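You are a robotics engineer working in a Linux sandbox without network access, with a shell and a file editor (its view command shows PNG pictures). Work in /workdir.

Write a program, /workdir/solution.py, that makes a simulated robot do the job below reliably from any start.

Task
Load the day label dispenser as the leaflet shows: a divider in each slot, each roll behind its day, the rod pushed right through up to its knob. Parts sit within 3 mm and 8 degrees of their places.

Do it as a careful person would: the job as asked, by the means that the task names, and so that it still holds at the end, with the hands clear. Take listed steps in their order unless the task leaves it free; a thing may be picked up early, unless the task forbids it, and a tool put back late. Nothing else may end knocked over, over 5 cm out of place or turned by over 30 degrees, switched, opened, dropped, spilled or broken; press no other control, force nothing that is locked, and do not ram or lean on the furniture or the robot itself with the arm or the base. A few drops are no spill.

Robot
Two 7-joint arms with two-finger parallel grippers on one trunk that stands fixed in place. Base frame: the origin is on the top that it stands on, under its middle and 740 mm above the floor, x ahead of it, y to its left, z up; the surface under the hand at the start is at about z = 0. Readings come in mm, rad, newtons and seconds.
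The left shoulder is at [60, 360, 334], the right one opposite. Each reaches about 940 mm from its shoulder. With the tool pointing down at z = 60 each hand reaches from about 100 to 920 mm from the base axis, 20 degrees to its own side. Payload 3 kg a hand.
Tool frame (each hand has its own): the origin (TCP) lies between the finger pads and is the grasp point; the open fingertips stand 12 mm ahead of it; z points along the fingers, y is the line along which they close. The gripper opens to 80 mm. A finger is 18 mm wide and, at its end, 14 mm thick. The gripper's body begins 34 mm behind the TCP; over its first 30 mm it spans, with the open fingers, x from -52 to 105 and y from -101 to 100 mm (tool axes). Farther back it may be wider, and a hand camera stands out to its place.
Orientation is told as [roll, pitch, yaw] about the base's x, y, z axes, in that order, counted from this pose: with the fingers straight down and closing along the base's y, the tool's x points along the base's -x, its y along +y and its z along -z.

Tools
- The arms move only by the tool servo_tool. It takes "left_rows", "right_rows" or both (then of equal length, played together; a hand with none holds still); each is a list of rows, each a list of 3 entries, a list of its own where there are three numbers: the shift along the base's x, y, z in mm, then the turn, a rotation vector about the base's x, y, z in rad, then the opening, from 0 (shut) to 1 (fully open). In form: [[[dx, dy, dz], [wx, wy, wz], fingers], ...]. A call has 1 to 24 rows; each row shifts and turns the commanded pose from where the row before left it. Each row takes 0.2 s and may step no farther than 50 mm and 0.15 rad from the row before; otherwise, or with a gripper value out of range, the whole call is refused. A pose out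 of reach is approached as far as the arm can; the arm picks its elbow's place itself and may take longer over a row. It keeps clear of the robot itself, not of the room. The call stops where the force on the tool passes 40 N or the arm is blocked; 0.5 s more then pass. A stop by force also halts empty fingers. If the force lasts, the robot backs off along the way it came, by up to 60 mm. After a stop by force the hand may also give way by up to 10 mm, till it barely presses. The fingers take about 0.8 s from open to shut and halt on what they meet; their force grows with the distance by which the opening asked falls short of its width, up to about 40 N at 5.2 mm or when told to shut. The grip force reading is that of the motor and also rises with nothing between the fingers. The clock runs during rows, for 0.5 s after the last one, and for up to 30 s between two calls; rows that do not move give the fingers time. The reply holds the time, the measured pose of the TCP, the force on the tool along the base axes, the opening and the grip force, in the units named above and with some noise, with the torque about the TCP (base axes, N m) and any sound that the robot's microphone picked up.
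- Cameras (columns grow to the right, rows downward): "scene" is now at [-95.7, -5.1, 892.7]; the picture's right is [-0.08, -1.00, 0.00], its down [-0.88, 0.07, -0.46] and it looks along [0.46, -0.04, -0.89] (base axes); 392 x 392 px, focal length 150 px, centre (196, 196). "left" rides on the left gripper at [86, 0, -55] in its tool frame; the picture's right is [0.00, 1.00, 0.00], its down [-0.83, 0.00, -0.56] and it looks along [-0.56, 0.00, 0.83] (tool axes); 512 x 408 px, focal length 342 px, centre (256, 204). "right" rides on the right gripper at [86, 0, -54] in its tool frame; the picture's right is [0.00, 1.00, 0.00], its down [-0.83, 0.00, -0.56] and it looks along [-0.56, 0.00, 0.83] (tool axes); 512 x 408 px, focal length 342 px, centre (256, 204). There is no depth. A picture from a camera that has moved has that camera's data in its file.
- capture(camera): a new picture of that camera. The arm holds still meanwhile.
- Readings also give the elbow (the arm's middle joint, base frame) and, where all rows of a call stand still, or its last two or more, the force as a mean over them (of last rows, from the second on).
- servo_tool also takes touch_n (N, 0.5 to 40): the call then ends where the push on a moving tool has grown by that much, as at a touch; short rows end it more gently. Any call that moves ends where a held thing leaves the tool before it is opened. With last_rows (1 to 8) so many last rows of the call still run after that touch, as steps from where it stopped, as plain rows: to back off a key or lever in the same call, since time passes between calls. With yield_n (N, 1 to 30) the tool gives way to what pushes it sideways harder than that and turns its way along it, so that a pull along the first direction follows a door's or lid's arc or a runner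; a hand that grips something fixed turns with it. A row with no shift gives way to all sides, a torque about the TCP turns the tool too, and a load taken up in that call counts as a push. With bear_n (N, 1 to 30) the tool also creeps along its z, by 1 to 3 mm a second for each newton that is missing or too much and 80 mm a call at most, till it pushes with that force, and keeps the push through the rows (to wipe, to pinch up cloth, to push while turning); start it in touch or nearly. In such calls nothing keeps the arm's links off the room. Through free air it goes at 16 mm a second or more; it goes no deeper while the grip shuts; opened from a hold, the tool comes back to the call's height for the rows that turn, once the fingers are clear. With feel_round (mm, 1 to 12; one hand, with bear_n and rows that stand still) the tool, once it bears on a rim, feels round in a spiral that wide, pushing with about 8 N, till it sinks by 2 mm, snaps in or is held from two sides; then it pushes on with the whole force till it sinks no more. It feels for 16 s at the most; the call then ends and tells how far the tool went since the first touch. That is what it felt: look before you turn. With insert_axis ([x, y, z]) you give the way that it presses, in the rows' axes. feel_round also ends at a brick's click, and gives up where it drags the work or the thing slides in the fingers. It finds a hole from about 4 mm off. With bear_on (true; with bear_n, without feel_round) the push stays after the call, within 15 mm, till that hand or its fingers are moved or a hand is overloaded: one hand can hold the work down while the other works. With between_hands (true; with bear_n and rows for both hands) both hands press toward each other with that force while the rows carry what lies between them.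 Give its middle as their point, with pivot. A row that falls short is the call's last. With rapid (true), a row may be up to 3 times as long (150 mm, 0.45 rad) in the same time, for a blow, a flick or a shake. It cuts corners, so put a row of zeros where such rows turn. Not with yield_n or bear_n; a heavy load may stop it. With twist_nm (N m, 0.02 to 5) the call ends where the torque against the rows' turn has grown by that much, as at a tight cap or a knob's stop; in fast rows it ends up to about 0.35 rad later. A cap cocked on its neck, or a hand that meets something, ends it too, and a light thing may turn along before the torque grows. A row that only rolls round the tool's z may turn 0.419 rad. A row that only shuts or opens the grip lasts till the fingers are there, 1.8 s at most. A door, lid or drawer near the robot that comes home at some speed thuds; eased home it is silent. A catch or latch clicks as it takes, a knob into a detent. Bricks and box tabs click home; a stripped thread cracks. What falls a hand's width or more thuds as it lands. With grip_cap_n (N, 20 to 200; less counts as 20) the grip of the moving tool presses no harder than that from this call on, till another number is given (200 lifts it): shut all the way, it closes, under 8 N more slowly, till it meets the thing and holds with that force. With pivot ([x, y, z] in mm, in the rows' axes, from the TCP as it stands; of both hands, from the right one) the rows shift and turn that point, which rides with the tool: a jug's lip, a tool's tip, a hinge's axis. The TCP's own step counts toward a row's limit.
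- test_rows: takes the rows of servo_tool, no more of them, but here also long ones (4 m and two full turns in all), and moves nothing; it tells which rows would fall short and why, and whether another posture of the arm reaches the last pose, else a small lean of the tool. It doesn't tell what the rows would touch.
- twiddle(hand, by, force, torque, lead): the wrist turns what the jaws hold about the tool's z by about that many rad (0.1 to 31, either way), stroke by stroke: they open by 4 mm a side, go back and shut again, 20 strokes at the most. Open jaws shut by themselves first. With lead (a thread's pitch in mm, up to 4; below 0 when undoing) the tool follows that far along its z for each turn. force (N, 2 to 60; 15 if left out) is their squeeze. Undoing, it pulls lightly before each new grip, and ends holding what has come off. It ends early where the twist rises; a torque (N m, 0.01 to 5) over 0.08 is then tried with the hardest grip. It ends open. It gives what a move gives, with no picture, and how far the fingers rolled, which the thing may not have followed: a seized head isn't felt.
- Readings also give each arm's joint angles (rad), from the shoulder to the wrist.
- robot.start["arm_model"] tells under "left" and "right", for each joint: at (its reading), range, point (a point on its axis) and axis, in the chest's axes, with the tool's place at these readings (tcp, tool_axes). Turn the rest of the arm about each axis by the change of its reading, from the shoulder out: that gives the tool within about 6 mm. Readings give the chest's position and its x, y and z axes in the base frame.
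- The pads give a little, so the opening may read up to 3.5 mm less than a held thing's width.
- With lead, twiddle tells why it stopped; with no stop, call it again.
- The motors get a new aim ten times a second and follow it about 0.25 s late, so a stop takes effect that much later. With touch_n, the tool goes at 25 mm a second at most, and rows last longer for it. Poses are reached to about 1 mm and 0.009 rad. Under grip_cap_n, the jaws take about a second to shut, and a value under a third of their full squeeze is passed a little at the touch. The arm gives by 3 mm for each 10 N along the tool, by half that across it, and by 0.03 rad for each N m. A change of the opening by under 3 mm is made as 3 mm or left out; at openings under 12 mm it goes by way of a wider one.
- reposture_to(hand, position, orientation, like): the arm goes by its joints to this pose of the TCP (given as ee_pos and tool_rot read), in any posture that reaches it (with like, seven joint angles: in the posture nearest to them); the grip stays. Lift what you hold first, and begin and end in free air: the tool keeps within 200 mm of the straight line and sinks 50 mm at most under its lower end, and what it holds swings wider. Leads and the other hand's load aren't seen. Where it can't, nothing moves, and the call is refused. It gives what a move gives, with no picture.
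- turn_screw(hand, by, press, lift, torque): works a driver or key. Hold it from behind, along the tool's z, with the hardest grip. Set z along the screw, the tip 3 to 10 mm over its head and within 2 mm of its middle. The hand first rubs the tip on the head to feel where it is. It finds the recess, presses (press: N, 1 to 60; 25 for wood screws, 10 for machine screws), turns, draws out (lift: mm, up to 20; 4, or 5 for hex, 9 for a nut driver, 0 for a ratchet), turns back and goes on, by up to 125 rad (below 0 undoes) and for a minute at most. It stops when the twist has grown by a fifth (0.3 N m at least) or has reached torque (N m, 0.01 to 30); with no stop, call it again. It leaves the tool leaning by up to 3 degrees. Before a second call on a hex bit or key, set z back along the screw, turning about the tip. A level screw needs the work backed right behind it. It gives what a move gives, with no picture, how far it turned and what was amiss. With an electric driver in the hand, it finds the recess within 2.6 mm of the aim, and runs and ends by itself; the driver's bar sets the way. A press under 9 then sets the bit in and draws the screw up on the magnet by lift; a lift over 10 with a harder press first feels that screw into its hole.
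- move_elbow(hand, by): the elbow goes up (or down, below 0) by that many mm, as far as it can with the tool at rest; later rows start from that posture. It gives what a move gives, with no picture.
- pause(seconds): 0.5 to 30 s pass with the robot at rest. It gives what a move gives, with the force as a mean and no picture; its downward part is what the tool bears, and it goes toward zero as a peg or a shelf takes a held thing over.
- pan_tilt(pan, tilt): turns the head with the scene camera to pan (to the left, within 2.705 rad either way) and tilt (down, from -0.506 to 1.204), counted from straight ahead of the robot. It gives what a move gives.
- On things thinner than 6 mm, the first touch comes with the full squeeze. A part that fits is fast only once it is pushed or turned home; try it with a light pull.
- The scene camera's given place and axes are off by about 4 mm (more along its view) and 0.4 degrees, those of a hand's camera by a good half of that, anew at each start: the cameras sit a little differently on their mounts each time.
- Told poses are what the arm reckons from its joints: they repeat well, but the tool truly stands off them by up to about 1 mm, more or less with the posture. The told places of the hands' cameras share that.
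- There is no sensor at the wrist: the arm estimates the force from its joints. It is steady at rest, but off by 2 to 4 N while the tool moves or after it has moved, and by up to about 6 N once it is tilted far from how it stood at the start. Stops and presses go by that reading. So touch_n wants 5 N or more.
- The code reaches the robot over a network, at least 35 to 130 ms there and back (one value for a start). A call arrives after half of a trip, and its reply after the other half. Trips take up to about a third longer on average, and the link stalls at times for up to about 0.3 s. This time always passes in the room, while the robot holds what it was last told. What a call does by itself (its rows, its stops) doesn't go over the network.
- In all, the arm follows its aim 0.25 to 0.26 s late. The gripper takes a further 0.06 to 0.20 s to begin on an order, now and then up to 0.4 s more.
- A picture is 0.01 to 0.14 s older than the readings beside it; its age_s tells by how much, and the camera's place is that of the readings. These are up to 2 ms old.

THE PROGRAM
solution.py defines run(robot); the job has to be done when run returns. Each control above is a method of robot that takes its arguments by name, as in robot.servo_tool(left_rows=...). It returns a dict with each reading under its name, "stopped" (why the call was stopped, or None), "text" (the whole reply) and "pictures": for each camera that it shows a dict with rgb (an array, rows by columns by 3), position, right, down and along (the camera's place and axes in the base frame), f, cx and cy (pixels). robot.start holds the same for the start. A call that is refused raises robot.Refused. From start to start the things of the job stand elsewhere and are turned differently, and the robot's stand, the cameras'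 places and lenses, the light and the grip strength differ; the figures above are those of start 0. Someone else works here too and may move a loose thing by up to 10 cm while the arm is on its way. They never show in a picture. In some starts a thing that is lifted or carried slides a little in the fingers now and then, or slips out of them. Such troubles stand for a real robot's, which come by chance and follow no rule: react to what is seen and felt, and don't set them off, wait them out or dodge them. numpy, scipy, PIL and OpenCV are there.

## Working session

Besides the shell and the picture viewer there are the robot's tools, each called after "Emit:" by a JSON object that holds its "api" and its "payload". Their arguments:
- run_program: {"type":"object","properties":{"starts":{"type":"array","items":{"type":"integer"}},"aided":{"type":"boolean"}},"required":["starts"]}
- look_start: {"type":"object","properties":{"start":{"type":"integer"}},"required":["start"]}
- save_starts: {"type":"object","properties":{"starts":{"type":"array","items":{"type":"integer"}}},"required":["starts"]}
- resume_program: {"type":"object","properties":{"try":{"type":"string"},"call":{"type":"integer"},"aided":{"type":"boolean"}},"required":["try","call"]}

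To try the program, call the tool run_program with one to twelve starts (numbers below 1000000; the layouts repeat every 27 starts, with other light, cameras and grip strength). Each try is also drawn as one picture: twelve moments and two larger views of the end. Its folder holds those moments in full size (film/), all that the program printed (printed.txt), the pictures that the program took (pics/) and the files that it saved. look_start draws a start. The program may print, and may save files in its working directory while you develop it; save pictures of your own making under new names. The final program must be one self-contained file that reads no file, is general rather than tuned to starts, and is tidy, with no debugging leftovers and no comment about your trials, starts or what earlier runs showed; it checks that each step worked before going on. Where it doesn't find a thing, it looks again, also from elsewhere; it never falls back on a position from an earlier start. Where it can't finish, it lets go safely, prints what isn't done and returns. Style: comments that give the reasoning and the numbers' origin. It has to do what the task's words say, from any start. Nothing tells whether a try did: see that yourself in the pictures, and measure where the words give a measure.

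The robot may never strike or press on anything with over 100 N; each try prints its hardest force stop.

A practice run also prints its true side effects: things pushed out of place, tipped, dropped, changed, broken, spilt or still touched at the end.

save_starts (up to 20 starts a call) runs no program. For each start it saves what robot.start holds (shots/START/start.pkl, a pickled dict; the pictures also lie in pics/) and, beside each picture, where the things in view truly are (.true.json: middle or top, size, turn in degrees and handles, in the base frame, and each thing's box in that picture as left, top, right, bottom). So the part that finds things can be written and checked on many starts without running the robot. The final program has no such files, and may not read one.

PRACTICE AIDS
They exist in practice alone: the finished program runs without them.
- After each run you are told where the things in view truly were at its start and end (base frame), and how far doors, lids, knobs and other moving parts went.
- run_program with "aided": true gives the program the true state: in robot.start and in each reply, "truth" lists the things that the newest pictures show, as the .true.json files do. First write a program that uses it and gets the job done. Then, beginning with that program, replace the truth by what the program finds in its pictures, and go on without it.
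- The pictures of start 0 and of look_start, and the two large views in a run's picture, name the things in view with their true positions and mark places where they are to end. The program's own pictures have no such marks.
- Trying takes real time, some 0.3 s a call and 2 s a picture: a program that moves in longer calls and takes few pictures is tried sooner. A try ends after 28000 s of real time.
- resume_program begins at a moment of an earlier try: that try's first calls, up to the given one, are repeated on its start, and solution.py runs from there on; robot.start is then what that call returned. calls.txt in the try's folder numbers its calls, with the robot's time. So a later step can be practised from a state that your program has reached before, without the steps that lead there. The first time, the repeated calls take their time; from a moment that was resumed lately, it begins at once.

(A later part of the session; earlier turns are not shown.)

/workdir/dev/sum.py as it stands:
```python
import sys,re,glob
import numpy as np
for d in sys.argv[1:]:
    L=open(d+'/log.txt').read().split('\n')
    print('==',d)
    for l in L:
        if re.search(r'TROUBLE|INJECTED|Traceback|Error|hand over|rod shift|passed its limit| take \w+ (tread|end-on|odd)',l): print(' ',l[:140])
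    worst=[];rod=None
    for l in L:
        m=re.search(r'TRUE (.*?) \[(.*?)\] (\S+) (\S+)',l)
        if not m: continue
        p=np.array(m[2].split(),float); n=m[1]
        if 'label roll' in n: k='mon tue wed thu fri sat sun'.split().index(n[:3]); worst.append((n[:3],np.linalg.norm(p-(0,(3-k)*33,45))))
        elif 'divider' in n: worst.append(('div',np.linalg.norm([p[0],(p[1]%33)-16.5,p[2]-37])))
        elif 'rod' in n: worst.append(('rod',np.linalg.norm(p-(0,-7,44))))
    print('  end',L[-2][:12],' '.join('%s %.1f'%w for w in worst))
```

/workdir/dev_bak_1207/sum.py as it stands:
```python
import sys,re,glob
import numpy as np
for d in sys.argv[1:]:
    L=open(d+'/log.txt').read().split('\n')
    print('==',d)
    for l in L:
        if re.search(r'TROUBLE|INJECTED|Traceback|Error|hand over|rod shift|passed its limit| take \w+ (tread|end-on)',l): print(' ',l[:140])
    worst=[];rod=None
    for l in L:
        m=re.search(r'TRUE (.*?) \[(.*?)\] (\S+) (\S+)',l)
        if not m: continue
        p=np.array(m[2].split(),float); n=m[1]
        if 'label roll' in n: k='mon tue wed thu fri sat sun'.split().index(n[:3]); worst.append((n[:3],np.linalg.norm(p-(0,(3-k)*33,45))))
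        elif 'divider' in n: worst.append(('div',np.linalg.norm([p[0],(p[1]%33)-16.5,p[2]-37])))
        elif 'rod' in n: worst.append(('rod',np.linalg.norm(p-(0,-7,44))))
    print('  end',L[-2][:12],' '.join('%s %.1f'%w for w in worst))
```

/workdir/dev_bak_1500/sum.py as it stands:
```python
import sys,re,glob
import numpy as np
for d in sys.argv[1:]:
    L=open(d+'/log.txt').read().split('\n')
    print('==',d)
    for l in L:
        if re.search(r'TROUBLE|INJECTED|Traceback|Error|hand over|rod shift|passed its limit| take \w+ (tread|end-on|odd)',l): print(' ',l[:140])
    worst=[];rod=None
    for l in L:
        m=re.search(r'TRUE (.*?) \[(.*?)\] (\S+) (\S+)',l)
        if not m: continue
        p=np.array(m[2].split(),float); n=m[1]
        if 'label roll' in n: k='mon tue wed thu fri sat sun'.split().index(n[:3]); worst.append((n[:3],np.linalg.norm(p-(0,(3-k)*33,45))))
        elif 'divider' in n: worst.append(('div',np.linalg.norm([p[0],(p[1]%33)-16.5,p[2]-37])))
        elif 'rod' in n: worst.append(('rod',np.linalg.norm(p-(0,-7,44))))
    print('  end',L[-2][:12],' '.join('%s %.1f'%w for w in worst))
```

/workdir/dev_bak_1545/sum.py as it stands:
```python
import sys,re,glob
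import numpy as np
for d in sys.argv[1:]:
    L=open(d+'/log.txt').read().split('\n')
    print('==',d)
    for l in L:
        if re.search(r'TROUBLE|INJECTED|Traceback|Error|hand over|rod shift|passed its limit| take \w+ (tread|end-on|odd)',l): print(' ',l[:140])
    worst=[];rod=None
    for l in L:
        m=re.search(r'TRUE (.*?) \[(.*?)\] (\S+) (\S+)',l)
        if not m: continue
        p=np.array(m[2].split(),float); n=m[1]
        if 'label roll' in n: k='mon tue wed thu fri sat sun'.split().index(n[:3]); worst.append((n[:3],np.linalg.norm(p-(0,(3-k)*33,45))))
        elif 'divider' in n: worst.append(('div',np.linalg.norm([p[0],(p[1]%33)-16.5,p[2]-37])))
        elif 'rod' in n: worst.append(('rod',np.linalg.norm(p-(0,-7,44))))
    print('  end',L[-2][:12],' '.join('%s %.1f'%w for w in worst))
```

Emit:
{"api": "run_program", "payload": {"starts": [27,28,29,30,31,32,33,34,35], "aided": true}}

```text
start 27: the program ran to its end; ended at 505 s after 442 calls; force stops 0; side effects: none; picture: runs/045_start27/film.png
truly, at the start (base frame, mm): day label dispenser middle [375.0, -80.0, 33.0], turned -88.0 degrees; monday label roll middle [351.0, 199.0, 31.0], turned -90.0 degrees; tuesday label roll middle [226.0, 187.0, 31.0], turned -90.0 degrees; wednesday label roll middle [225.0, 303.0, 31.0], turned -90.0 degrees; thursday label roll middle [351.0, 137.0, 31.0], turned -90.0 degrees; friday label roll middle [226.0, 245.0, 31.0], turned -90.0 degrees; saturday label roll middle [351.0, 261.0, 31.0], turned -90.0 degrees; sunday label roll middle [226.0, 129.0, 31.0], turned -90.0 degrees; roll divider middle [232.0, -295.0, 36.0], turned -90.0 degrees; roll divider middle [232.0, -345.0, 36.0], turned -90.0 degrees; roll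 divider middle [232.0, -395.0, 36.0], turned -90.0 degrees; roll divider middle [347.0, -295.0, 36.0], turned -90.0 degrees; roll divider middle [347.0, -345.0, 36.0], turned -90.0 degrees; roll divider middle [347.0, -395.0, 36.0], turned -90.0 degrees; dispenser rod middle [327.0, -470.0, 18.0], turned 180.0 degrees; day label leaflet middle [597.0, -90.0, 133.0], turned -90.0 degrees
truly, at the end (base frame, mm): day label dispenser middle [375.0, -80.0, 33.0], turned -88.0 degrees; monday label roll middle [381.0, 18.0, 45.0], turned -89.0 degrees; tuesday label roll middle [381.0, -15.0, 45.0], turned -89.0 degrees; wednesday label roll middle [382.0, -48.0, 45.0], turned -89.0 degrees; thursday label roll middle [383.0, -81.0, 45.0], turned -89.0 degrees; friday label roll middle [385.0, -113.0, 45.0], turned -88.0 degrees; saturday label roll middle [387.0, -146.0, 45.0], turned -88.0 degrees; sunday label roll middle [387.0, -180.0, 45.0], turned -88.0 degrees; roll divider middle [383.0, -64.0, 37.0], turned -88.0 degrees; roll divider middle [386.0, -163.0, 37.0], turned -89.0 degrees; roll divider middle [384.0, -97.0, 37.0], turned -88.0 degrees; roll divider middle [384.0, -130.0, 37.0], turned -89.0 degrees; dispenser rod middle [384.0, -87.0, 44.0], turned -88.0 degrees; black divider tray middle [327.0, -394.0, 10.0], turned -90.0 degrees; white roll tray middle [321.0, 216.0, 6.0], turned -90.0 degrees

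start 28: the program ran to its end; ended at 462 s after 419 calls; force stops 0; side effects: none; picture: runs/045_start28/film.png
truly, at the start (base frame, mm): day label dispenser middle [333.0, -83.0, 33.0], turned -99.0 degrees; monday label roll middle [357.0, 198.0, 31.0], turned -90.0 degrees; tuesday label roll middle [232.0, 186.0, 31.0], turned -90.0 degrees; wednesday label roll middle [232.0, 302.0, 31.0], turned -90.0 degrees; thursday label roll middle [357.0, 136.0, 31.0], turned -90.0 degrees; friday label roll middle [232.0, 244.0, 31.0], turned -90.0 degrees; saturday label roll middle [357.0, 260.0, 31.0], turned -90.0 degrees; sunday label roll middle [232.0, 128.0, 31.0], turned -90.0 degrees; roll divider middle [232.0, -295.0, 36.0], turned -90.0 degrees; roll divider middle [232.0, -345.0, 36.0], turned -90.0 degrees; roll divider middle [232.0, -395.0, 36.0], turned -90.0 degrees; roll divider middle [347.0, -345.0, 36.0], turned -90.0 degrees; roll divider middle [347.0, -395.0, 36.0], turned -90.0 degrees; dispenser rod middle [327.0, -470.0, 18.0], turned -180.0 degrees; day label leaflet middle [597.0, -90.0, 133.0], turned -90.0 degrees; black divider tray middle [327.0, -395.0, 10.0], turned -90.0 degrees
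truly, at the end (base frame, mm): day label dispenser middle [333.0, -83.0, 33.0], turned -99.0 degrees; monday label roll middle [358.0, 12.0, 45.0], turned -99.0 degrees; tuesday label roll middle [353.0, -19.0, 45.0], turned -99.0 degrees; wednesday label roll middle [346.0, -53.0, 45.0], turned -99.0 degrees; thursday label roll middle [341.0, -84.0, 45.0], turned -99.0 degrees; friday label roll middle [337.0, -117.0, 45.0], turned -99.0 degrees; saturday label roll middle [330.0, -149.0, 45.0], turned -99.0 degrees; sunday label roll middle [325.0, -182.0, 45.0], turned -99.0 degrees; roll divider middle [338.0, -101.0, 37.0], turned -99.0 degrees; roll divider middle [333.0, -133.0, 37.0], turned -99.0 degrees; roll divider middle [343.0, -68.0, 37.0], turned -99.0 degrees; roll divider middle [328.0, -166.0, 37.0], turned -99.0 degrees; dispenser rod middle [340.0, -92.0, 44.0], turned -99.0 degrees; black divider tray middle [327.0, -395.0, 10.0], turned -90.0 degrees; white roll tray middle [327.0, 215.0, 6.0], turned -90.0 degrees

start 29: the program ran to its end; ended at 450 s after 408 calls; force stops 0; side effects: none; picture: runs/045_start29/film.png
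truly, at the start (base frame, mm): day label dispenser middle [304.0, -99.0, 33.0], turned -94.0 degrees; monday label roll middle [357.0, 198.0, 31.0], turned -90.0 degrees; tuesday label roll middle [232.0, 186.0, 31.0], turned -90.0 degrees; wednesday label roll middle [232.0, 302.0, 31.0], turned -90.0 degrees; thursday label roll middle [357.0, 136.0, 31.0], turned -90.0 degrees; friday label roll middle [232.0, 244.0, 31.0], turned -90.0 degrees; saturday label roll middle [357.0, 260.0, 31.0], turned -90.0 degrees; sunday label roll middle [232.0, 128.0, 31.0], turned -90.0 degrees; roll divider middle [232.0, -295.0, 36.0], turned -90.0 degrees; roll divider middle [232.0, -345.0, 36.0], turned -90.0 degrees; roll divider middle [347.0, -295.0, 36.0], turned -90.0 degrees; roll divider middle [347.0, -345.0, 36.0], turned -90.0 degrees; roll divider middle [347.0, -395.0, 36.0], turned -90.0 degrees; dispenser rod middle [327.0, -470.0, 18.0], turned 180.0 degrees; day label leaflet middle [597.0, -90.0, 133.0], turned -90.0 degrees; black divider tray middle [327.0, -395.0, 10.0], turned -90.0 degrees
truly, at the end (base frame, mm): day label dispenser middle [304.0, -99.0, 33.0], turned -94.0 degrees; monday label roll middle [320.0, -1.0, 45.0], turned -95.0 degrees; tuesday label roll middle [317.0, -35.0, 45.0], turned -94.0 degrees; wednesday label roll middle [315.0, -67.0, 45.0], turned -94.0 degrees; thursday label roll middle [313.0, -99.0, 45.0], turned -94.0 degrees; friday label roll middle [310.0, -133.0, 45.0], turned -94.0 degrees; saturday label roll middle [308.0, -165.0, 45.0], turned -94.0 degrees; sunday label roll middle [306.0, -198.0, 45.0], turned -94.0 degrees; roll divider middle [311.0, -116.0, 37.0], turned -94.0 degrees; roll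 divider middle [309.0, -149.0, 37.0], turned -94.0 degrees; roll divider middle [314.0, -83.0, 37.0], turned -94.0 degrees; roll divider middle [306.0, -182.0, 37.0], turned -94.0 degrees; dispenser rod middle [312.0, -106.0, 44.0], turned -94.0 degrees; black divider tray middle [327.0, -395.0, 10.0], turned -90.0 degrees; white roll tray middle [327.0, 215.0, 6.0], turned -90.0 degrees

start 30: the program ran to its end; ended at 479 s after 420 calls; force stops 0; side effects: none; picture: runs/045_start30/film.png
truly, at the start (base frame, mm): day label dispenser middle [324.0, -90.0, 33.0], turned -72.0 degrees; monday label roll middle [357.0, 198.0, 31.0], turned -90.0 degrees; tuesday label roll middle [232.0, 186.0, 31.0], turned -90.0 degrees; wednesday label roll middle [232.0, 302.0, 31.0], turned -90.0 degrees; thursday label roll middle [357.0, 136.0, 31.0], turned -90.0 degrees; friday label roll middle [232.0, 244.0, 31.0], turned -90.0 degrees; saturday label roll middle [357.0, 260.0, 31.0], turned -90.0 degrees; sunday label roll middle [232.0, 128.0, 31.0], turned -90.0 degrees; roll divider middle [232.0, -295.0, 36.0], turned -90.0 degrees; roll divider middle [232.0, -345.0, 36.0], turned -90.0 degrees; roll divider middle [347.0, -345.0, 36.0], turned -90.0 degrees; roll divider middle [347.0, -395.0, 36.0], turned -90.0 degrees; dispenser rod middle [327.0, -470.0, 18.0], turned -180.0 degrees; day label leaflet middle [597.0, -90.0, 133.0], turned -90.0 degrees; white roll tray middle [327.0, 215.0, 6.0], turned -90.0 degrees; black divider tray middle [327.0, -395.0, 10.0], turned -90.0 degrees
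truly, at the end (base frame, mm): day label dispenser middle [324.0, -91.0, 33.0], turned -72.0 degrees; monday label roll middle [302.0, 6.0, 45.0], turned -72.0 degrees; tuesday label roll middle [312.0, -25.0, 45.0], turned -72.0 degrees; wednesday label roll middle [322.0, -57.0, 45.0], turned -73.0 degrees; thursday label roll middle [332.0, -87.0, 45.0], turned -73.0 degrees; friday label roll middle [341.0, -120.0, 45.0], turned -72.0 degrees; saturday label roll middle [352.0, -151.0, 45.0], turned -72.0 degrees; sunday label roll middle [361.0, -182.0, 45.0], turned -72.0 degrees; roll divider middle [337.0, -104.0, 37.0], turned -72.0 degrees; roll divider middle [346.0, -135.0, 37.0], turned -73.0 degrees; roll divider middle [326.0, -73.0, 37.0], turned -72.0 degrees; roll divider middle [356.0, -167.0, 37.0], turned -72.0 degrees; dispenser rod middle [334.0, -95.0, 44.0], turned -72.0 degrees; black divider tray middle [327.0, -398.0, 10.0], turned -90.0 degrees; white roll tray middle [327.0, 215.0, 6.0], turned -90.0 degrees

start 31: the program ran to its end; ended at 549 s after 463 calls; force stops 0; side effects: none; picture: runs/045_start31/film.png
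truly, at the start (base frame, mm): day label dispenser middle [342.0, -101.0, 33.0], turned -95.0 degrees; monday label roll middle [357.0, 198.0, 31.0], turned -90.0 degrees; tuesday label roll middle [232.0, 186.0, 31.0], turned -90.0 degrees; wednesday label roll middle [232.0, 302.0, 31.0], turned -90.0 degrees; thursday label roll middle [357.0, 136.0, 31.0], turned -90.0 degrees; friday label roll middle [232.0, 244.0, 31.0], turned -90.0 degrees; saturday label roll middle [357.0, 260.0, 31.0], turned -90.0 degrees; sunday label roll middle [232.0, 128.0, 31.0], turned -90.0 degrees; roll divider middle [232.0, -295.0, 36.0], turned -90.0 degrees; roll divider middle [232.0, -345.0, 36.0], turned -90.0 degrees; roll divider middle [347.0, -295.0, 36.0], turned -90.0 degrees; roll divider middle [347.0, -345.0, 36.0], turned -90.0 degrees; roll divider middle [347.0, -395.0, 36.0], turned -90.0 degrees; dispenser rod middle [327.0, -470.0, 18.0], turned 180.0 degrees; day label leaflet middle [597.0, -90.0, 133.0], turned -90.0 degrees; black divider tray middle [327.0, -395.0, 10.0], turned -90.0 degrees
truly, at the end (base frame, mm): day label dispenser middle [342.0, -98.0, 33.0], turned -95.0 degrees; monday label roll middle [358.0, -1.0, 45.0], turned -96.0 degrees; tuesday label roll middle [357.0, -35.0, 45.0], turned -95.0 degrees; wednesday label roll middle [353.0, -67.0, 45.0], turned -95.0 degrees; thursday label roll middle [350.0, -100.0, 45.0], turned -95.0 degrees; friday label roll middle [347.0, -131.0, 45.0], turned -95.0 degrees; saturday label roll middle [344.0, -166.0, 45.0], turned -95.0 degrees; sunday label roll middle [343.0, -199.0, 45.0], turned -95.0 degrees; roll divider middle [349.0, -115.0, 37.0], turned -95.0 degrees; roll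 divider middle [346.0, -148.0, 37.0], turned -95.0 degrees; roll divider middle [352.0, -83.0, 37.0], turned -95.0 degrees; roll divider middle [343.0, -181.0, 37.0], turned -95.0 degrees; dispenser rod middle [350.0, -106.0, 44.0], turned -94.0 degrees; black divider tray middle [327.0, -396.0, 10.0], turned -90.0 degrees; white roll tray middle [327.0, 215.0, 6.0], turned -90.0 degrees

start 32: the program ran to its end; ended at 561 s after 527 calls; force stops 0; side effects: none; picture: runs/045_start32/film.png
truly, at the start (base frame, mm): day label dispenser middle [321.0, -79.0, 33.0], turned -94.0 degrees; monday label roll middle [357.0, 198.0, 31.0], turned -90.0 degrees; tuesday label roll middle [232.0, 186.0, 31.0], turned -90.0 degrees; wednesday label roll middle [232.0, 302.0, 31.0], turned -90.0 degrees; thursday label roll middle [357.0, 136.0, 31.0], turned -90.0 degrees; friday label roll middle [232.0, 244.0, 31.0], turned -90.0 degrees; saturday label roll middle [357.0, 260.0, 31.0], turned -90.0 degrees; sunday label roll middle [232.0, 128.0, 31.0], turned -90.0 degrees; roll divider middle [232.0, -295.0, 36.0], turned -90.0 degrees; roll divider middle [232.0, -345.0, 36.0], turned -90.0 degrees; roll divider middle [347.0, -295.0, 36.0], turned -90.0 degrees; roll divider middle [347.0, -345.0, 36.0], turned -90.0 degrees; roll divider middle [347.0, -395.0, 36.0], turned -90.0 degrees; dispenser rod middle [323.0, -431.0, 13.0], turned -177.0 degrees; day label leaflet middle [597.0, -90.0, 133.0], turned -90.0 degrees; black divider tray middle [327.0, -395.0, 10.0], turned -90.0 degrees
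truly, at the end (base frame, mm): day label dispenser middle [321.0, -79.0, 33.0], turned -94.0 degrees; monday label roll middle [336.0, 18.0, 45.0], turned -94.0 degrees; tuesday label roll middle [335.0, -15.0, 45.0], turned -94.0 degrees; wednesday label roll middle [331.0, -48.0, 45.0], turned -94.0 degrees; thursday label roll middle [331.0, -80.0, 45.0], turned -94.0 degrees; friday label roll middle [328.0, -113.0, 45.0], turned -94.0 degrees; saturday label roll middle [326.0, -146.0, 45.0], turned -94.0 degrees; sunday label roll middle [325.0, -179.0, 45.0], turned -93.0 degrees; roll divider middle [329.0, -96.0, 37.0], turned -94.0 degrees; roll divider middle [327.0, -129.0, 37.0], turned -93.0 degrees; roll divider middle [331.0, -64.0, 37.0], turned -94.0 degrees; roll divider middle [324.0, -162.0, 37.0], turned -93.0 degrees; dispenser rod middle [329.0, -87.0, 44.0], turned -94.0 degrees; black divider tray middle [327.0, -395.0, 10.0], turned -90.0 degrees; white roll tray middle [327.0, 215.0, 6.0], turned -90.0 degrees

start 33: the program ran to its end; ended at 763 s after 775 calls; force stops 5, the hardest at 40 N; side effects: none; picture: runs/045_start33/film.png
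truly, at the start (base frame, mm): day label dispenser middle [291.0, -86.0, 33.0], turned -105.0 degrees; monday label roll middle [357.0, 198.0, 31.0], turned -90.0 degrees; tuesday label roll middle [232.0, 186.0, 31.0], turned -90.0 degrees; wednesday label roll middle [232.0, 302.0, 31.0], turned -90.0 degrees; thursday label roll middle [357.0, 136.0, 31.0], turned -90.0 degrees; friday label roll middle [232.0, 244.0, 31.0], turned -90.0 degrees; saturday label roll middle [357.0, 260.0, 31.0], turned -90.0 degrees; sunday label roll middle [232.0, 128.0, 31.0], turned -90.0 degrees; roll divider middle [232.0, -295.0, 36.0], turned -90.0 degrees; roll divider middle [232.0, -345.0, 36.0], turned -90.0 degrees; roll divider middle [232.0, -395.0, 36.0], turned -90.0 degrees; roll divider middle [347.0, -395.0, 36.0], turned -90.0 degrees; dispenser rod middle [327.0, -470.0, 18.0], turned -180.0 degrees; day label leaflet middle [598.0, -75.0, 133.0], turned -90.0 degrees; black divider tray middle [327.0, -395.0, 10.0], turned -90.0 degrees; white roll tray middle [327.0, 215.0, 6.0], turned -90.0 degrees
truly, at the end (base frame, mm): day label dispenser middle [292.0, -83.0, 33.0], turned -105.0 degrees; monday label roll middle [327.0, 10.0, 45.0], turned -105.0 degrees; tuesday label roll middle [315.0, -23.0, 45.0], turned -105.0 degrees; wednesday label roll middle [309.0, -56.0, 45.0], turned -105.0 degrees; thursday label roll middle [299.0, -86.0, 45.0], turned -105.0 degrees; friday label roll middle [291.0, -118.0, 45.0], turned -105.0 degrees; saturday label roll middle [282.0, -150.0, 45.0], turned -105.0 degrees; sunday label roll middle [274.0, -183.0, 45.0], turned -105.0 degrees; roll divider middle [313.0, -38.0, 37.0], turned -105.0 degrees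; roll divider middle [295.0, -101.0, 37.0], turned -105.0 degrees; roll divider middle [288.0, -134.0, 37.0], turned -105.0 degrees; roll divider middle [321.0, -6.0, 37.0], turned -105.0 degrees; roll divider middle [304.0, -70.0, 37.0], turned -105.0 degrees; roll divider middle [278.0, -165.0, 37.0], turned -105.0 degrees; dispenser rod middle [411.0, -396.0, 14.0], turned -90.0 degrees; black divider tray middle [360.0, -361.0, 10.0], turned -86.0 degrees

start 34: the program ran to its end; ended at 525 s after 446 calls; force stops 0; side effects: none; picture: runs/045_start34/film.png
truly, at the start (base frame, mm): day label dispenser middle [300.0, -98.0, 33.0], turned -84.0 degrees; monday label roll middle [357.0, 198.0, 31.0], turned -90.0 degrees; tuesday label roll middle [232.0, 186.0, 31.0], turned -90.0 degrees; wednesday label roll middle [232.0, 302.0, 31.0], turned -90.0 degrees; thursday label roll middle [357.0, 136.0, 31.0], turned -90.0 degrees; friday label roll middle [232.0, 244.0, 31.0], turned -90.0 degrees; saturday label roll middle [357.0, 260.0, 31.0], turned -90.0 degrees; sunday label roll middle [232.0, 128.0, 31.0], turned -90.0 degrees; roll divider middle [232.0, -295.0, 36.0], turned -90.0 degrees; roll divider middle [232.0, -345.0, 36.0], turned -90.0 degrees; roll divider middle [232.0, -395.0, 36.0], turned -90.0 degrees; roll divider middle [347.0, -295.0, 36.0], turned -90.0 degrees; roll divider middle [347.0, -345.0, 36.0], turned -90.0 degrees; roll divider middle [347.0, -395.0, 36.0], turned -90.0 degrees; dispenser rod middle [327.0, -470.0, 18.0], turned 180.0 degrees; day label leaflet middle [597.0, -90.0, 133.0], turned -90.0 degrees
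truly, at the end (base frame, mm): day label dispenser middle [300.0, -98.0, 33.0], turned -84.0 degrees; monday label roll middle [298.0, 1.0, 45.0], turned -84.0 degrees; tuesday label roll middle [301.0, -31.0, 45.0], turned -83.0 degrees; wednesday label roll middle [305.0, -63.0, 45.0], turned -83.0 degrees; thursday label roll middle [310.0, -96.0, 45.0], turned -84.0 degrees; friday label roll middle [313.0, -128.0, 45.0], turned -84.0 degrees; saturday label roll middle [315.0, -162.0, 45.0], turned -84.0 degrees; sunday label roll middle [320.0, -196.0, 45.0], turned -84.0 degrees; roll divider middle [311.0, -113.0, 37.0], turned -84.0 degrees; roll divider middle [318.0, -179.0, 37.0], turned -83.0 degrees; roll divider middle [307.0, -81.0, 37.0], turned -84.0 degrees; roll divider middle [314.0, -146.0, 37.0], turned -83.0 degrees; dispenser rod middle [310.0, -104.0, 44.0], turned -84.0 degrees; black divider tray middle [327.0, -395.0, 10.0], turned -90.0 degrees; white roll tray middle [327.0, 215.0, 6.0], turned -90.0 degrees

start 35: the program ran to its end; ended at 480 s after 445 calls; force stops 0; side effects: none; picture: runs/045_start35/film.png
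truly, at the start (base frame, mm): day label dispenser middle [306.0, -88.0, 33.0], turned -105.0 degrees; monday label roll middle [357.0, 198.0, 31.0], turned -90.0 degrees; tuesday label roll middle [232.0, 186.0, 31.0], turned -90.0 degrees; wednesday label roll middle [232.0, 302.0, 31.0], turned -90.0 degrees; thursday label roll middle [357.0, 136.0, 31.0], turned -90.0 degrees; friday label roll middle [232.0, 244.0, 31.0], turned -90.0 degrees; saturday label roll middle [357.0, 260.0, 31.0], turned -90.0 degrees; sunday label roll middle [232.0, 128.0, 31.0], turned -90.0 degrees; roll divider middle [232.0, -295.0, 36.0], turned -90.0 degrees; roll divider middle [232.0, -345.0, 36.0], turned -90.0 degrees; roll divider middle [347.0, -345.0, 36.0], turned -90.0 degrees; roll divider middle [347.0, -395.0, 36.0], turned -90.0 degrees; dispenser rod middle [243.0, -493.0, 17.0], turned -11.0 degrees; day label leaflet middle [597.0, -90.0, 133.0], turned -90.0 degrees; black divider tray middle [327.0, -395.0, 10.0], turned -90.0 degrees
truly, at the end (base frame, mm): day label dispenser middle [306.0, -88.0, 33.0], turned -105.0 degrees; monday label roll middle [340.0, 5.0, 45.0], turned -105.0 degrees; tuesday label roll middle [332.0, -26.0, 45.0], turned -105.0 degrees; wednesday label roll middle [323.0, -58.0, 45.0], turned -105.0 degrees; thursday label roll middle [313.0, -89.0, 45.0], turned -105.0 degrees; friday label roll middle [304.0, -121.0, 45.0], turned -104.0 degrees; saturday label roll middle [296.0, -153.0, 45.0], turned -105.0 degrees; sunday label roll middle [288.0, -185.0, 45.0], turned -105.0 degrees; roll divider middle [319.0, -74.0, 37.0], turned -105.0 degrees; roll divider middle [292.0, -169.0, 37.0], turned -105.0 degrees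; roll divider middle [310.0, -106.0, 37.0], turned -105.0 degrees; roll divider middle [302.0, -138.0, 37.0], turned -105.0 degrees; dispenser rod middle [312.0, -97.0, 44.0], turned -105.0 degrees; black divider tray middle [326.0, -398.0, 10.0], turned -90.0 degrees; white roll tray middle [327.0, 215.0, 6.0], turned -90.0 degrees
```

```bash
cd /workdir; python dev/sum.py runs/045_start*/ | cut -c1-170
```

```text
== runs/045_start27/
  end [442 505s]   mon 1.4 tue 1.3 wed 1.5 thu 1.6 fri 0.3 sat 0.9 sun 1.5 div 0.8 div 0.9 div 1.1 div 0.8 div 0.9 div 1.9 rod 0.3
== runs/045_start28/
  end [419 462s]   mon 1.6 tue 0.9 wed 1.5 thu 0.9 fri 0.4 sat 1.5 sun 1.3 div 0.7 div 1.2 div 1.1 div 0.7 div 1.4 div 0.9 rod 1.0
== runs/045_start29/
  end [408 450s]   mon 0.2 tue 1.3 wed 0.4 thu 0.6 fri 0.7 sat 0.5 sun 0.4 div 0.8 div 0.7 div 0.4 div 0.4 div 0.2 div 1.1 rod 0.7
== runs/045_start30/
  end [420 479s]   mon 0.2 tue 0.5 wed 0.3 thu 1.3 fri 1.7 sat 0.9 sun 2.1 div 1.0 div 0.6 div 1.8 div 1.2 div 1.4 div 2.0 rod 0.6
== runs/045_start31/
  [296 332s] TROUBLE the part slipped out of the fingers
  end [463 549s]   mon 1.7 tue 2.0 wed 1.3 thu 1.5 fri 1.2 sat 1.9 sun 1.7 div 0.4 div 0.4 div 0.6 div 1.3 div 0.7 div 0.7 rod 0.4
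== runs/045_start32/
  [251 279s] TROUBLE the part slipped out of the fingers
  [273 301s] TROUBLE the part slipped out of the fingers
  [368 398s] TROUBLE the part slipped out of the fingers
  [439 439s] rod shift <[   0. -165.    0.] [ 111.23 -111.23   28.4 ]>
  [452 465s] TROUBLE the rod had to be laid elsewhere first
  end [527 561s]   mon 1.4 tue 1.3 wed 1.8 thu 1.1 fri 0.6 sat 0.9 sun 2.2 div 0.4 div 0.3 div 0.6 div 0.9 div 0.8 div 0.1 rod 0.6
== runs/045_start33/
  [406 424s]    ! ['stopped in row 2 (right hand): the force on the tool passed its limit at 40 N (the reading'] [-0.3, 0.6, -2.8] [231.5, -33
  [407 424s] TROUBLE the rod doesn't go in
  [428 437s] rod shift <[   0. -115.    0.] [ 100.29 -100.29   42.4 ]>
  [433 447s] TROUBLE the fingers missed the part
  [458 458s] rod shift <[ -0. -65.   0.] [ 111.23 -111.23   28.4 ]>
  [463 471s]    ! ['stopped in row 4 (right hand): the force on the tool passed its limit at 40 N (the reading'] [0.5, 2.0, -2.9] [251.6, -254
  [464 472s] TROUBLE the rod had to be laid elsewhere first
  [489 484s] rod shift <[   0. -115.    0.] [ 100.29 -100.29   42.4 ]>
  [501 507s] TROUBLE the rod had to be laid elsewhere first
  [605 618s]    ! ['stopped in row 4 (right hand): the force on the tool passed its limit at 40 N (the reading'] [-2.8, 2.5, -5.5] [246.7, -29
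  [607 621s] TROUBLE the rod doesn't go in
  [640 656s] TROUBLE the fingers missed the part
  [677 677s] TROUBLE the fingers missed the part
  [715 703s]    ! ['stopped in row 21 (right hand): the force on the tool passed its limit at 40 N (the readin'] [-3.1, 1.7, -4.0] [215.4, -43
  [716 704s] TROUBLE the right hand ran into something
  [764 744s]    ! ['stopped in row 20 (right hand): the force on the tool passed its limit at 40 N (the readin'] [-1.4, 1.8, -4.6] [213.7, -43
  [765 745s] TROUBLE the right hand ran into something
  end [775 763s]   mon 0.8 tue 3.0 wed 2.5 thu 1.8 fri 1.4 sat 1.8 sun 2.3 div 0.7 div 1.3 div 0.9 div 1.0 div 1.1 div 1.2 rod 325.4
== runs/045_start34/
  [348 392s] TROUBLE the part slipped out of the fingers
  end [446 525s]   mon 0.6 tue 1.0 wed 1.3 thu 1.6 fri 2.0 sat 1.1 sun 0.9 div 1.2 div 0.6 div 0.5 div 0.7 div 0.4 div 0.3 rod 0.4
== runs/045_start35/
  end [445 480s]   mon 0.4 tue 0.6 wed 0.4 thu 2.1 fri 2.4 sat 1.8 sun 1.3 div 0.6 div 0.4 div 1.6 div 0.6 div 0.4 div 0.3 rod 0.8
```

```bash
cd /workdir; cat dev/seg.sh; sh dev/seg.sh runs/045_start33 335 440 190 | cut -c1-200 | head -90
```

```text
# seg.sh run from to [width]
awk -v a=$2 -v b=$3 '{n=substr($1,2)+0; if (n>=a && n<=b) print}' $1/log.txt | grep -v "\] dispenser <\|\] slot " | sed -e 's/the force on the tool changed by as much as was asked; the/touch/; s/hand would fall short//; s/  */ /g' | cut -c1-${4:-190}
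[336 357s] roll in 6 0.00 0.92
[340 361s] bay 6 <[-0.48 -0.02 0. ] [ 0. 0. -0.47]> 0.86 -0.25 True
[345 367s] rod guess <[ 466.46 -471.21 18. ] [ -0. -0. -90.]> 7.59
[350 369s] rod <[ 468.16 -471.05 19.01] [ 0.06 -0.06 -89.79]> 8.28 0.64
[352 369s] test right : row 15, 16, 17, 18, 19, 20, 21, 22 (row 15: joint 4 at its end (1 is at the shoulder); short by 29.0 mm and 0.0 rad; anot
[353 369s] test right : row 17, 18, 19, 20, 21, 22, 23 (row 17: joint 4 at its end (1 is at the shoulder); short by 60.0 mm and 0.0 rad; another 
[354 369s] test right : row 17, 18, 19, 20, 21, 22, 23 (row 17: the arm would meet the robot's body; short by 23.0 mm and 0.0 rad; another postur
[355 369s] test right : row 17, 18, 19, 20, 21, 22, 23 (row 17: the arm would meet the robot's body; short by 14.0 mm and 0.0 rad; another postur
[356 369s] test right : row 18, 19, 20, 21, 22, 23, 24 (row 18: the arm would meet the robot's body; short by 5.0 mm and 0.0 rad; another posture
[357 369s] test right : row 19, 20, 21 (row 19: the arm would meet the robot's body; short by 4.0 mm and 0.0 rad; another posture of the arm reac
[358 369s] test right : row 13, 14, 15 (row 13: the arm would meet the robot's body; short by 6.0 mm and 0.0 rad; another posture of the arm reac
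[360 369s] test right : row 16, 17, 18, 19, 20, 21, 22, 23 (row 16: joint 4 at its end (1 is at the shoulder); short by 21.0 mm and 0.0 rad; anot
[361 369s] test right : row 17, 18, 19, 20, 21, 22, 23 (row 17: the arm would meet the robot's body; short by 54.0 mm and 0.0 rad; another postur
[362 369s] test right : row 17, 18, 19, 20, 21, 22, 23 (row 17: the arm would meet the robot's body; short by 21.0 mm and 0.0 rad; another postur
[363 369s] test right : row 17, 18, 19, 20, 21, 22, 23 (row 17: the arm would meet the robot's body; short by 12.0 mm and 0.0 rad; another postur
[364 369s] test right : row 19, 20, 21 (row 19: the arm would meet the robot's body; short by 8.0 mm and 0.0 rad; another posture of the arm reac
[365 369s] rod plan <[ 0. -172. 0.] [ 124.83 -124.84 1.88]> 0.62
[367 376s] felt 1.32
[368 377s] closed 9.20
[374 389s] off left [1.9 0.9 1.3] [-0.003 -0.001 0.001]
[377 391s] off left [-2.7 1.1 0.7] [ 0.002 -0.002 0.001]
[377 391s] held rod <[-1.6 -0.01 1.21] [ 0.53 -0. -0.4 ]> <[-2.48 -0.76 -0.18] [-0.07 -0. -0.15]> 0.85
[381 394s] off left [ 1.9 -1. -0.4] [-0.003 -0.003 -0.002]
[384 396s] off left [-1.9 1. 0.4] [-0.002 0.003 0.001]
[384 396s] held rod <[ 1.2 -0.01 1.6 ] [ 0.53 -0. -0.4 ]> <[0.18 0. 0.11] [ 0.04 -0. 0.04]> 0.83
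[387 398s] rod in 1.25 0.12
[389 404s] ! ['stopped in row 6 (right hand): touch '] [-2.6, 1.3, -1.0] [231.1, -340.7, 44.1]
[390 405s] ! ['stopped in row 3 (right hand): touch '] [-5.7, 6.1, 10.2] [232.7, -335.8, 44.5]
[391 405s] ! ['stopped in row 1 (right hand): touch '] [-3.3, 4.7, 1.7] [232.8, -335.5, 44.5]
[391 405s] rod fed 113.99
[396 412s] off left [ 1.5 -2.2 -0.5] [ 0.004 0.004 -0.002]
[399 414s] held rod <[ 2.43 -0.05 3.18] [ 1.06 -0. -0.81]> <[ 1.71 -0.18 1.36] [ 0.54 -0. -0.51]> 0.83
[402 416s] rod in 0.56 0.10
[404 422s] ! ['stopped in row 7 (right hand): touch '] [-1.6, 0.1, -4.6] [232.8, -335.8, 45.0]
[405 423s] ! ['stopped in row 2 (right hand): touch '] [-3.9, 3.3, 3.4] [232.4, -335.8, 44.8]
[405 423s] rod fed 114.82
[406 424s] ! ['stopped in row 2 (right hand): the force on the tool passed its limit at 40 N (the reading'] [-0.3, 0.6, -2.8] [231.5, -339.5, 44.8]
[407 424s] PRINT Trouble: the rod doesn't go in.
[407 424s] TROUBLE the rod doesn't go in
[416 434s] rod guess <[ 268.92 -170.19 18. ] [ 0. -0. -15.5]> 8.24
[421 437s] rod <[ 278.08 -173.73 50.7 ] [ 7.04 -1.09 -17.5 ]> 7.18 0.72
[422 437s] test right : row 5, 6, 7, 8, 9 (row 5: the arm would meet the robot's body; short by 24.0 mm and 0.175 rad; no clear posture reaches t
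[423 437s] test right : row 6, 7, 8, 9, 10, 11 (row 6: joint 4, 7 at its end (1 is at the shoulder); short by 7.0 mm and 0.052 rad; no clear post
[424 437s] test right : row 5, 6, 7, 8, 9 (row 5: the arm would meet the robot's body; short by 17.0 mm and 0.122 rad; another posture of the arm
[425 437s] test right : row 6, 7, 8, 9, 10, 11 (row 6: joint 4, 7 at its end (1 is at the shoulder); short by 5.0 mm and 0.035 rad; another postu
[426 437s] test right : row 8, 9 (row 8: the arm would meet the robot's body; short by 47.0 mm and 0.0 rad; no clear posture reaches the last pos
[427 437s] test right : row 7, 8, 9, 10, 11, 12, 13 (row 7: the arm would meet the robot's body; short by 14.0 mm and 0.14 rad; no clear posture 
[428 437s] rod shift <[ 0. -115. 0.] [ 100.29 -100.29 42.4 ]>
[430 444s] ! ['stopped in row 6 (right hand): touch '] [-1.0, 3.4, -1.0] [244.1, -283.9, 47.5]
[431 445s] ! ['stopped in row 2 (right hand): touch '] [-1.1, 3.3, -0.8] [244.6, -283.4, 48.4]
[431 445s] felt 11.97
[433 447s] PRINT Trouble: the fingers missed the part.
[433 447s] TROUBLE the fingers missed the part
[440 454s] rod guess <[ 270.96 -171.31 18. ] [ 0. -0. -16.]> 8.30
```

View /workdir/runs/045_start33/film.png

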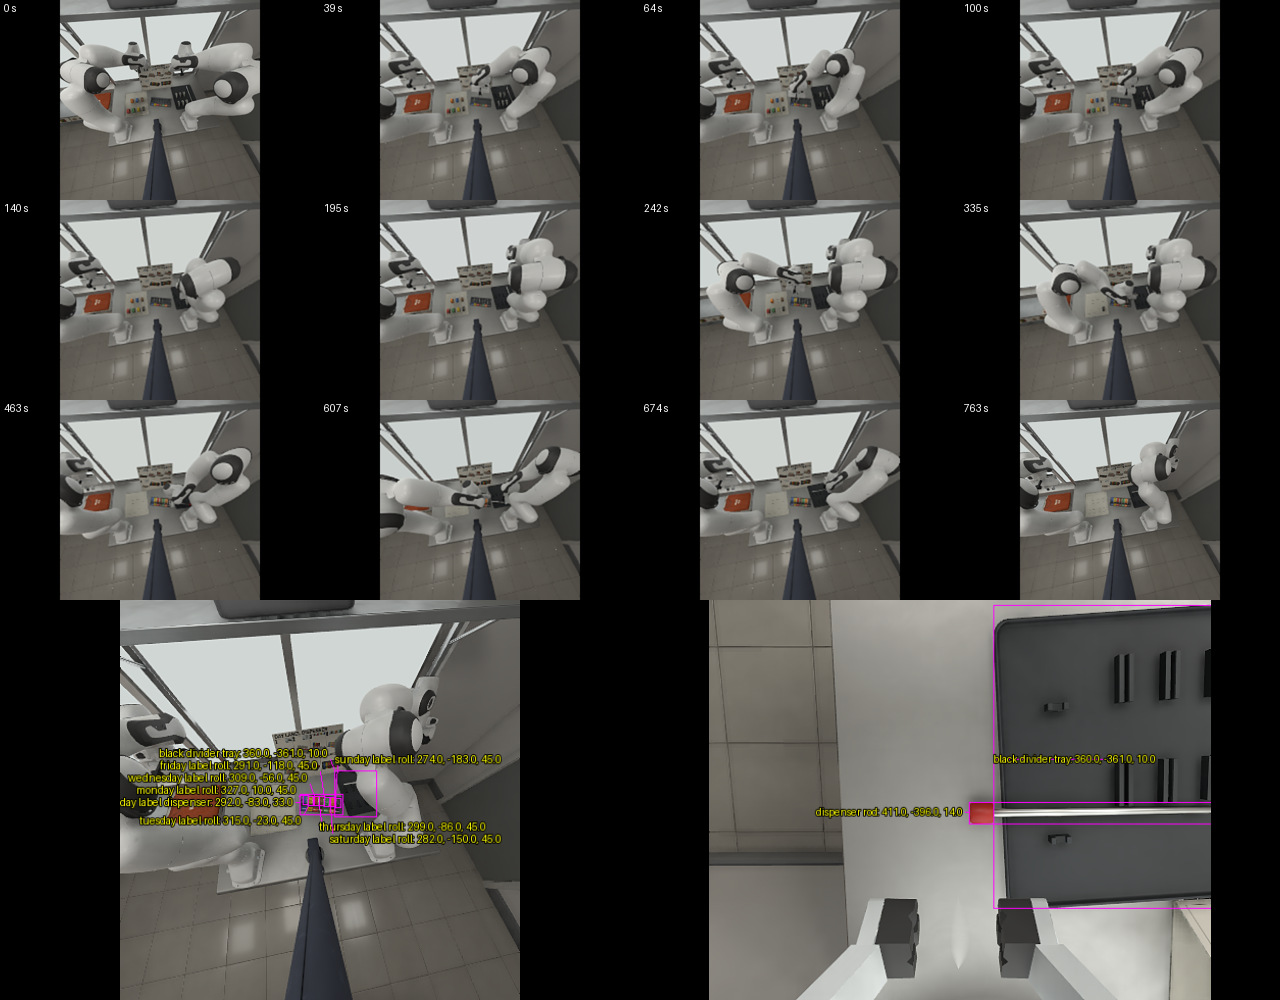

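```bash
cd /workdir; grep -H "rod plan" runs/0[2-4]*/log.txt | sed -e 's/\/log.txt//; s/runs\///; s/  */ /g' | awk '$NF>0.3' | cut -c1-110; sh dev/seg.sh runs/045_start33 455 775 170 | grep -v "test right\| off " | cut -c1-170 | head -70
```

```text
023_start13:[346 359s] rod plan <[ 0. -172. 0.] [ 127.28 -127.28 -0. ]> 0.45
023_start8:[355 363s] rod plan <[ -0. -172. 0.] [-127.28 -127.28 0. ]> 0.45
027_start13:[26 369s] rod plan <[ 0. -172. 0.] [-127.28 127.28 -0. ]> 0.45
027_start13:[51 396s] rod plan <[ 0. -172. -0.] [ 127.28 -127.28 0. ]> 0.45
027_start13:[75 415s] rod plan <[ 0. -200. 0.] [ 127.28 -127.28 -0. ]> 0.55
027_start13:[99 434s] rod plan <[ 0. -228. -0.] [-127.28 127.28 -0. ]> 0.55
033_start13:[26 369s] rod plan <[ 0. -172. 0.] [ 127.28 -127.28 -0. ]> 0.45
045_start33:[365 369s] rod plan <[ 0. -172. 0.] [ 124.83 -124.84 1.88]> 0.62
045_start33:[535 519s] rod plan <[ 0. -172. -0.] [ 125.73 -125.27 -5.56]> 0.62
045_start33:[635 646s] rod plan <[ 0. -172. 0.] [-127.28 127.28 -0. ]> 0.62
045_start33:[672 667s] rod plan <[ 0. -195. -0.] [ 125.83 -125.51 -5.83]> 0.55
045_start33:[710 688s] rod plan <[ 0. -218. 0.] [ 125.97 -125.64 -6.09]> 0.62
045_start33:[758 728s] rod plan <[ 0. -218. 0.] [ 125.85 -125.56 -5.9 ]> 0.62
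045_start35:[365 378s] rod plan <[ 0. -172. -0.] [127.28 127.28 0. ]> 0.55
[458 458s] rod shift <[ -0. -65. 0.] [ 111.23 -111.23 28.4 ]>
[460 466s] ! ['stopped in row 7 (right hand): touch '] [0.1, 1.9, 1.1] [257.8, -233.4, 48.4]
[461 466s] ! ['stopped in row 1 (right hand): touch '] [0.4, 3.0, -1.4] [259.0, -233.6, 48.4]
[461 466s] felt 4.25
[462 468s] closed 9.20
[463 471s] ! ['stopped in row 4 (right hand): the force on the tool passed its limit at 40 N (the reading'] [0.5, 2.0, -2.9] [251.6, -254.5, 47.1]
[464 472s] PRINT Trouble: the rod had to be laid elsewhere first.
[464 472s] TROUBLE the rod had to be laid elsewhere first
[472 481s] rod guess <[ 264.85 -191.29 18. ] [ 0. -0. -16.]> 8.84
[477 484s] rod <[ 271.05 -193.99 47.38] [ 6.19 -0.96 -17.45]> 8.27 0.79
[489 484s] rod shift <[ 0. -115. 0.] [ 100.29 -100.29 42.4 ]>
[491 491s] ! ['stopped in row 6 (right hand): touch '] [-1.1, 3.4, -2.4] [237.7, -301.3, 43.7]
[492 492s] ! ['stopped in row 2 (right hand): touch '] [-1.1, 3.8, -1.6] [237.9, -301.3, 43.7]
[492 492s] felt 9.07
[493 493s] closed 9.20
[499 505s] ! ['stopped in row 3 (right hand): touch '] [1.1, 1.4, -0.7] [412.3, -369.7, 30.4]
[500 506s] ! ['stopped in row 2 (right hand): touch '] [1.3, 2.3, -0.1] [412.4, -369.4, 30.5]
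[501 507s] PRINT Trouble: the rod had to be laid elsewhere first.
[501 507s] TROUBLE the rod had to be laid elsewhere first
[509 516s] rod guess <[ 414.29 -261.25 18. ] [0. 0. 0.]> 8.73
[514 519s] rod <[ 413.09 -257.55 15.41] [-2.87 0.01 -0.24]> 9.44 0.83
[535 519s] rod plan <[ 0. -172. -0.] [ 125.73 -125.27 -5.56]> 0.62
[537 527s] felt 1.39
[538 528s] closed 9.20
[546 540s] held rod <[-2.18 -0.01 0.5 ] [-0.26 -0. 0.21]> <[-2.33 -0.82 1.66] [ 0.04 -0. -0.12]> 0.82
[553 545s] held rod <[ 0.5 -0.02 2.18] [ 0.51 -0. -0.42]> <[-0.7 -0.16 1.27] [ 0.19 -0. 0.07]> 0.86
[556 548s] rod in 1.30 0.15
[558 554s] ! ['stopped in row 12 (right hand): touch'] [-1.7, 1.4, -2.1] [239.3, -313.1, 43.5]
[559 555s] ! ['stopped in row 2 (right hand): touch '] [-3.1, 1.9, -1.7] [239.7, -311.4, 43.4]
[560 556s] ! ['stopped in row 2 (right hand): touch '] [-1.5, 3.0, -3.6] [240.5, -310.1, 43.1]
[561 557s] ! ['stopped in row 2 (right hand): touch '] [-4.6, 0.3, 3.1] [240.5, -310.5, 43.3]
[561 557s] rod fed 88.85
[569 567s] held rod <[1.41 0. 0.14] [ 0.26 0. -0.21]> <[ 0.86 -0.09 -0.32] [ 0.1 0. -0.16]> 0.84
[572 569s] rod in 0.70 0.01
[574 576s] ! ['stopped in row 11 (right hand): touch'] [-3.8, 0.5, -3.8] [239.7, -310.9, 43.7]
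[575 577s] ! ['stopped in row 2 (right hand): touch '] [-3.8, 0.9, -3.7] [240.0, -310.7, 43.9]
[575 577s] rod fed 91.02
[583 586s] held rod <[ 3.21 -0.07 3.83] [ 1.28 -0.01 -1.07]> <[ 2.52 -0.07 2.83] [ 0.98 -0.01 -0.71]> 0.84
[586 588s] rod in 0.79 0.05
[588 595s] ! ['stopped in row 11 (right hand): touch'] [-2.7, 2.3, -2.9] [239.8, -311.0, 43.6]
[589 596s] ! ['stopped in row 2 (right hand): touch '] [-1.9, 1.7, -1.8] [240.8, -309.2, 43.4]
[590 597s] ! ['stopped in row 2 (right hand): touch '] [-1.6, 2.8, -1.9] [240.8, -308.8, 43.4]
[590 597s] rod fed 89.22
[598 606s] held rod <[ 1.27 -0.01 1.54] [ 0.51 -0. -0.42]> <[ 0.29 -0.02 0.27] [ 0.14 -0. -0.07]> 0.80
[601 609s] rod in 1.03 0.05
[603 615s] ! ['stopped in row 12 (right hand): touch'] [-3.1, 1.5, -4.0] [242.4, -307.9, 44.7]
[604 617s] ! ['stopped in row 3 (right hand): touch '] [-0.9, 5.1, -2.6] [243.1, -301.9, 45.1]
[605 618s] ! ['stopped in row 4 (right hand): the force on the tool passed its limit at 40 N (the reading'] [-2.8, 2.5, -5.5] [246.7, -291.4, 46.1]
[606 619s] ! ['stopped in row 2 (right hand): touch '] [-2.4, 2.3, -3.8] [246.9, -291.2, 46.0]
[606 619s] rod fed 71.67
[607 621s] PRINT Trouble: the rod doesn't go in.
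[607 621s] TROUBLE the rod doesn't go in
[613 632s] ! ['stopped in row 3 (right hand): touch '] [-2.1, 1.1, 0.4] [413.4, -425.5, 17.7]
[614 633s] ! ['stopped in row 2 (right hand): touch '] [-1.9, 1.0, -0.6] [413.6, -425.5, 17.7]
[623 643s] rod guess <[ 414.76 -255.33 18. ] [0. 0. 1.5]> 8.69
[628 646s] rod <[ 417.08 -255.51 10.32] [-1.94 -0.01 1. ]> 9.20 0.83
[635 646s] rod plan <[ 0. -172. 0.] [-127.28 127.28 -0. ]> 0.62
[637 653s] ! ['stopped in row 5 (right hand): touch '] [-0.1, -1.0, 0.1] [420.2, -426.5, 31.7]
[638 654s] ! ['stopped in row 2 (right hand): touch '] [0.5, -0.3, -0.2] [420.6, -426.4, 31.7]
[638 654s] felt 15.59
[640 656s] PRINT Trouble: the fingers missed the part.
[640 656s] TROUBLE the fingers missed the part
[647 664s] rod guess <[ 414.94 -254.1 18. ] [0. 0. 1.5]> 8.58
[652 667s] rod <[ 417.15 -254.18 8.97] [-1.97 -0.01 0.98]> 9.09 0.85
[672 667s] rod plan <[ 0. -195. -0.] [ 125.83 -125.51 -5.83]> 0.55
[674 674s] ! ['stopped in row 5 (right hand): touch '] [-0.3, 0.8, -0.2] [421.1, -448.7, 33.5]
[675 675s] ! ['stopped in row 2 (right hand): touch '] [-1.3, 1.1, -0.1] [421.4, -448.7, 33.5]
[675 675s] felt 17.86
[677 677s] PRINT Trouble: the fingers missed the part.
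[677 677s] TROUBLE the fingers missed the part
```

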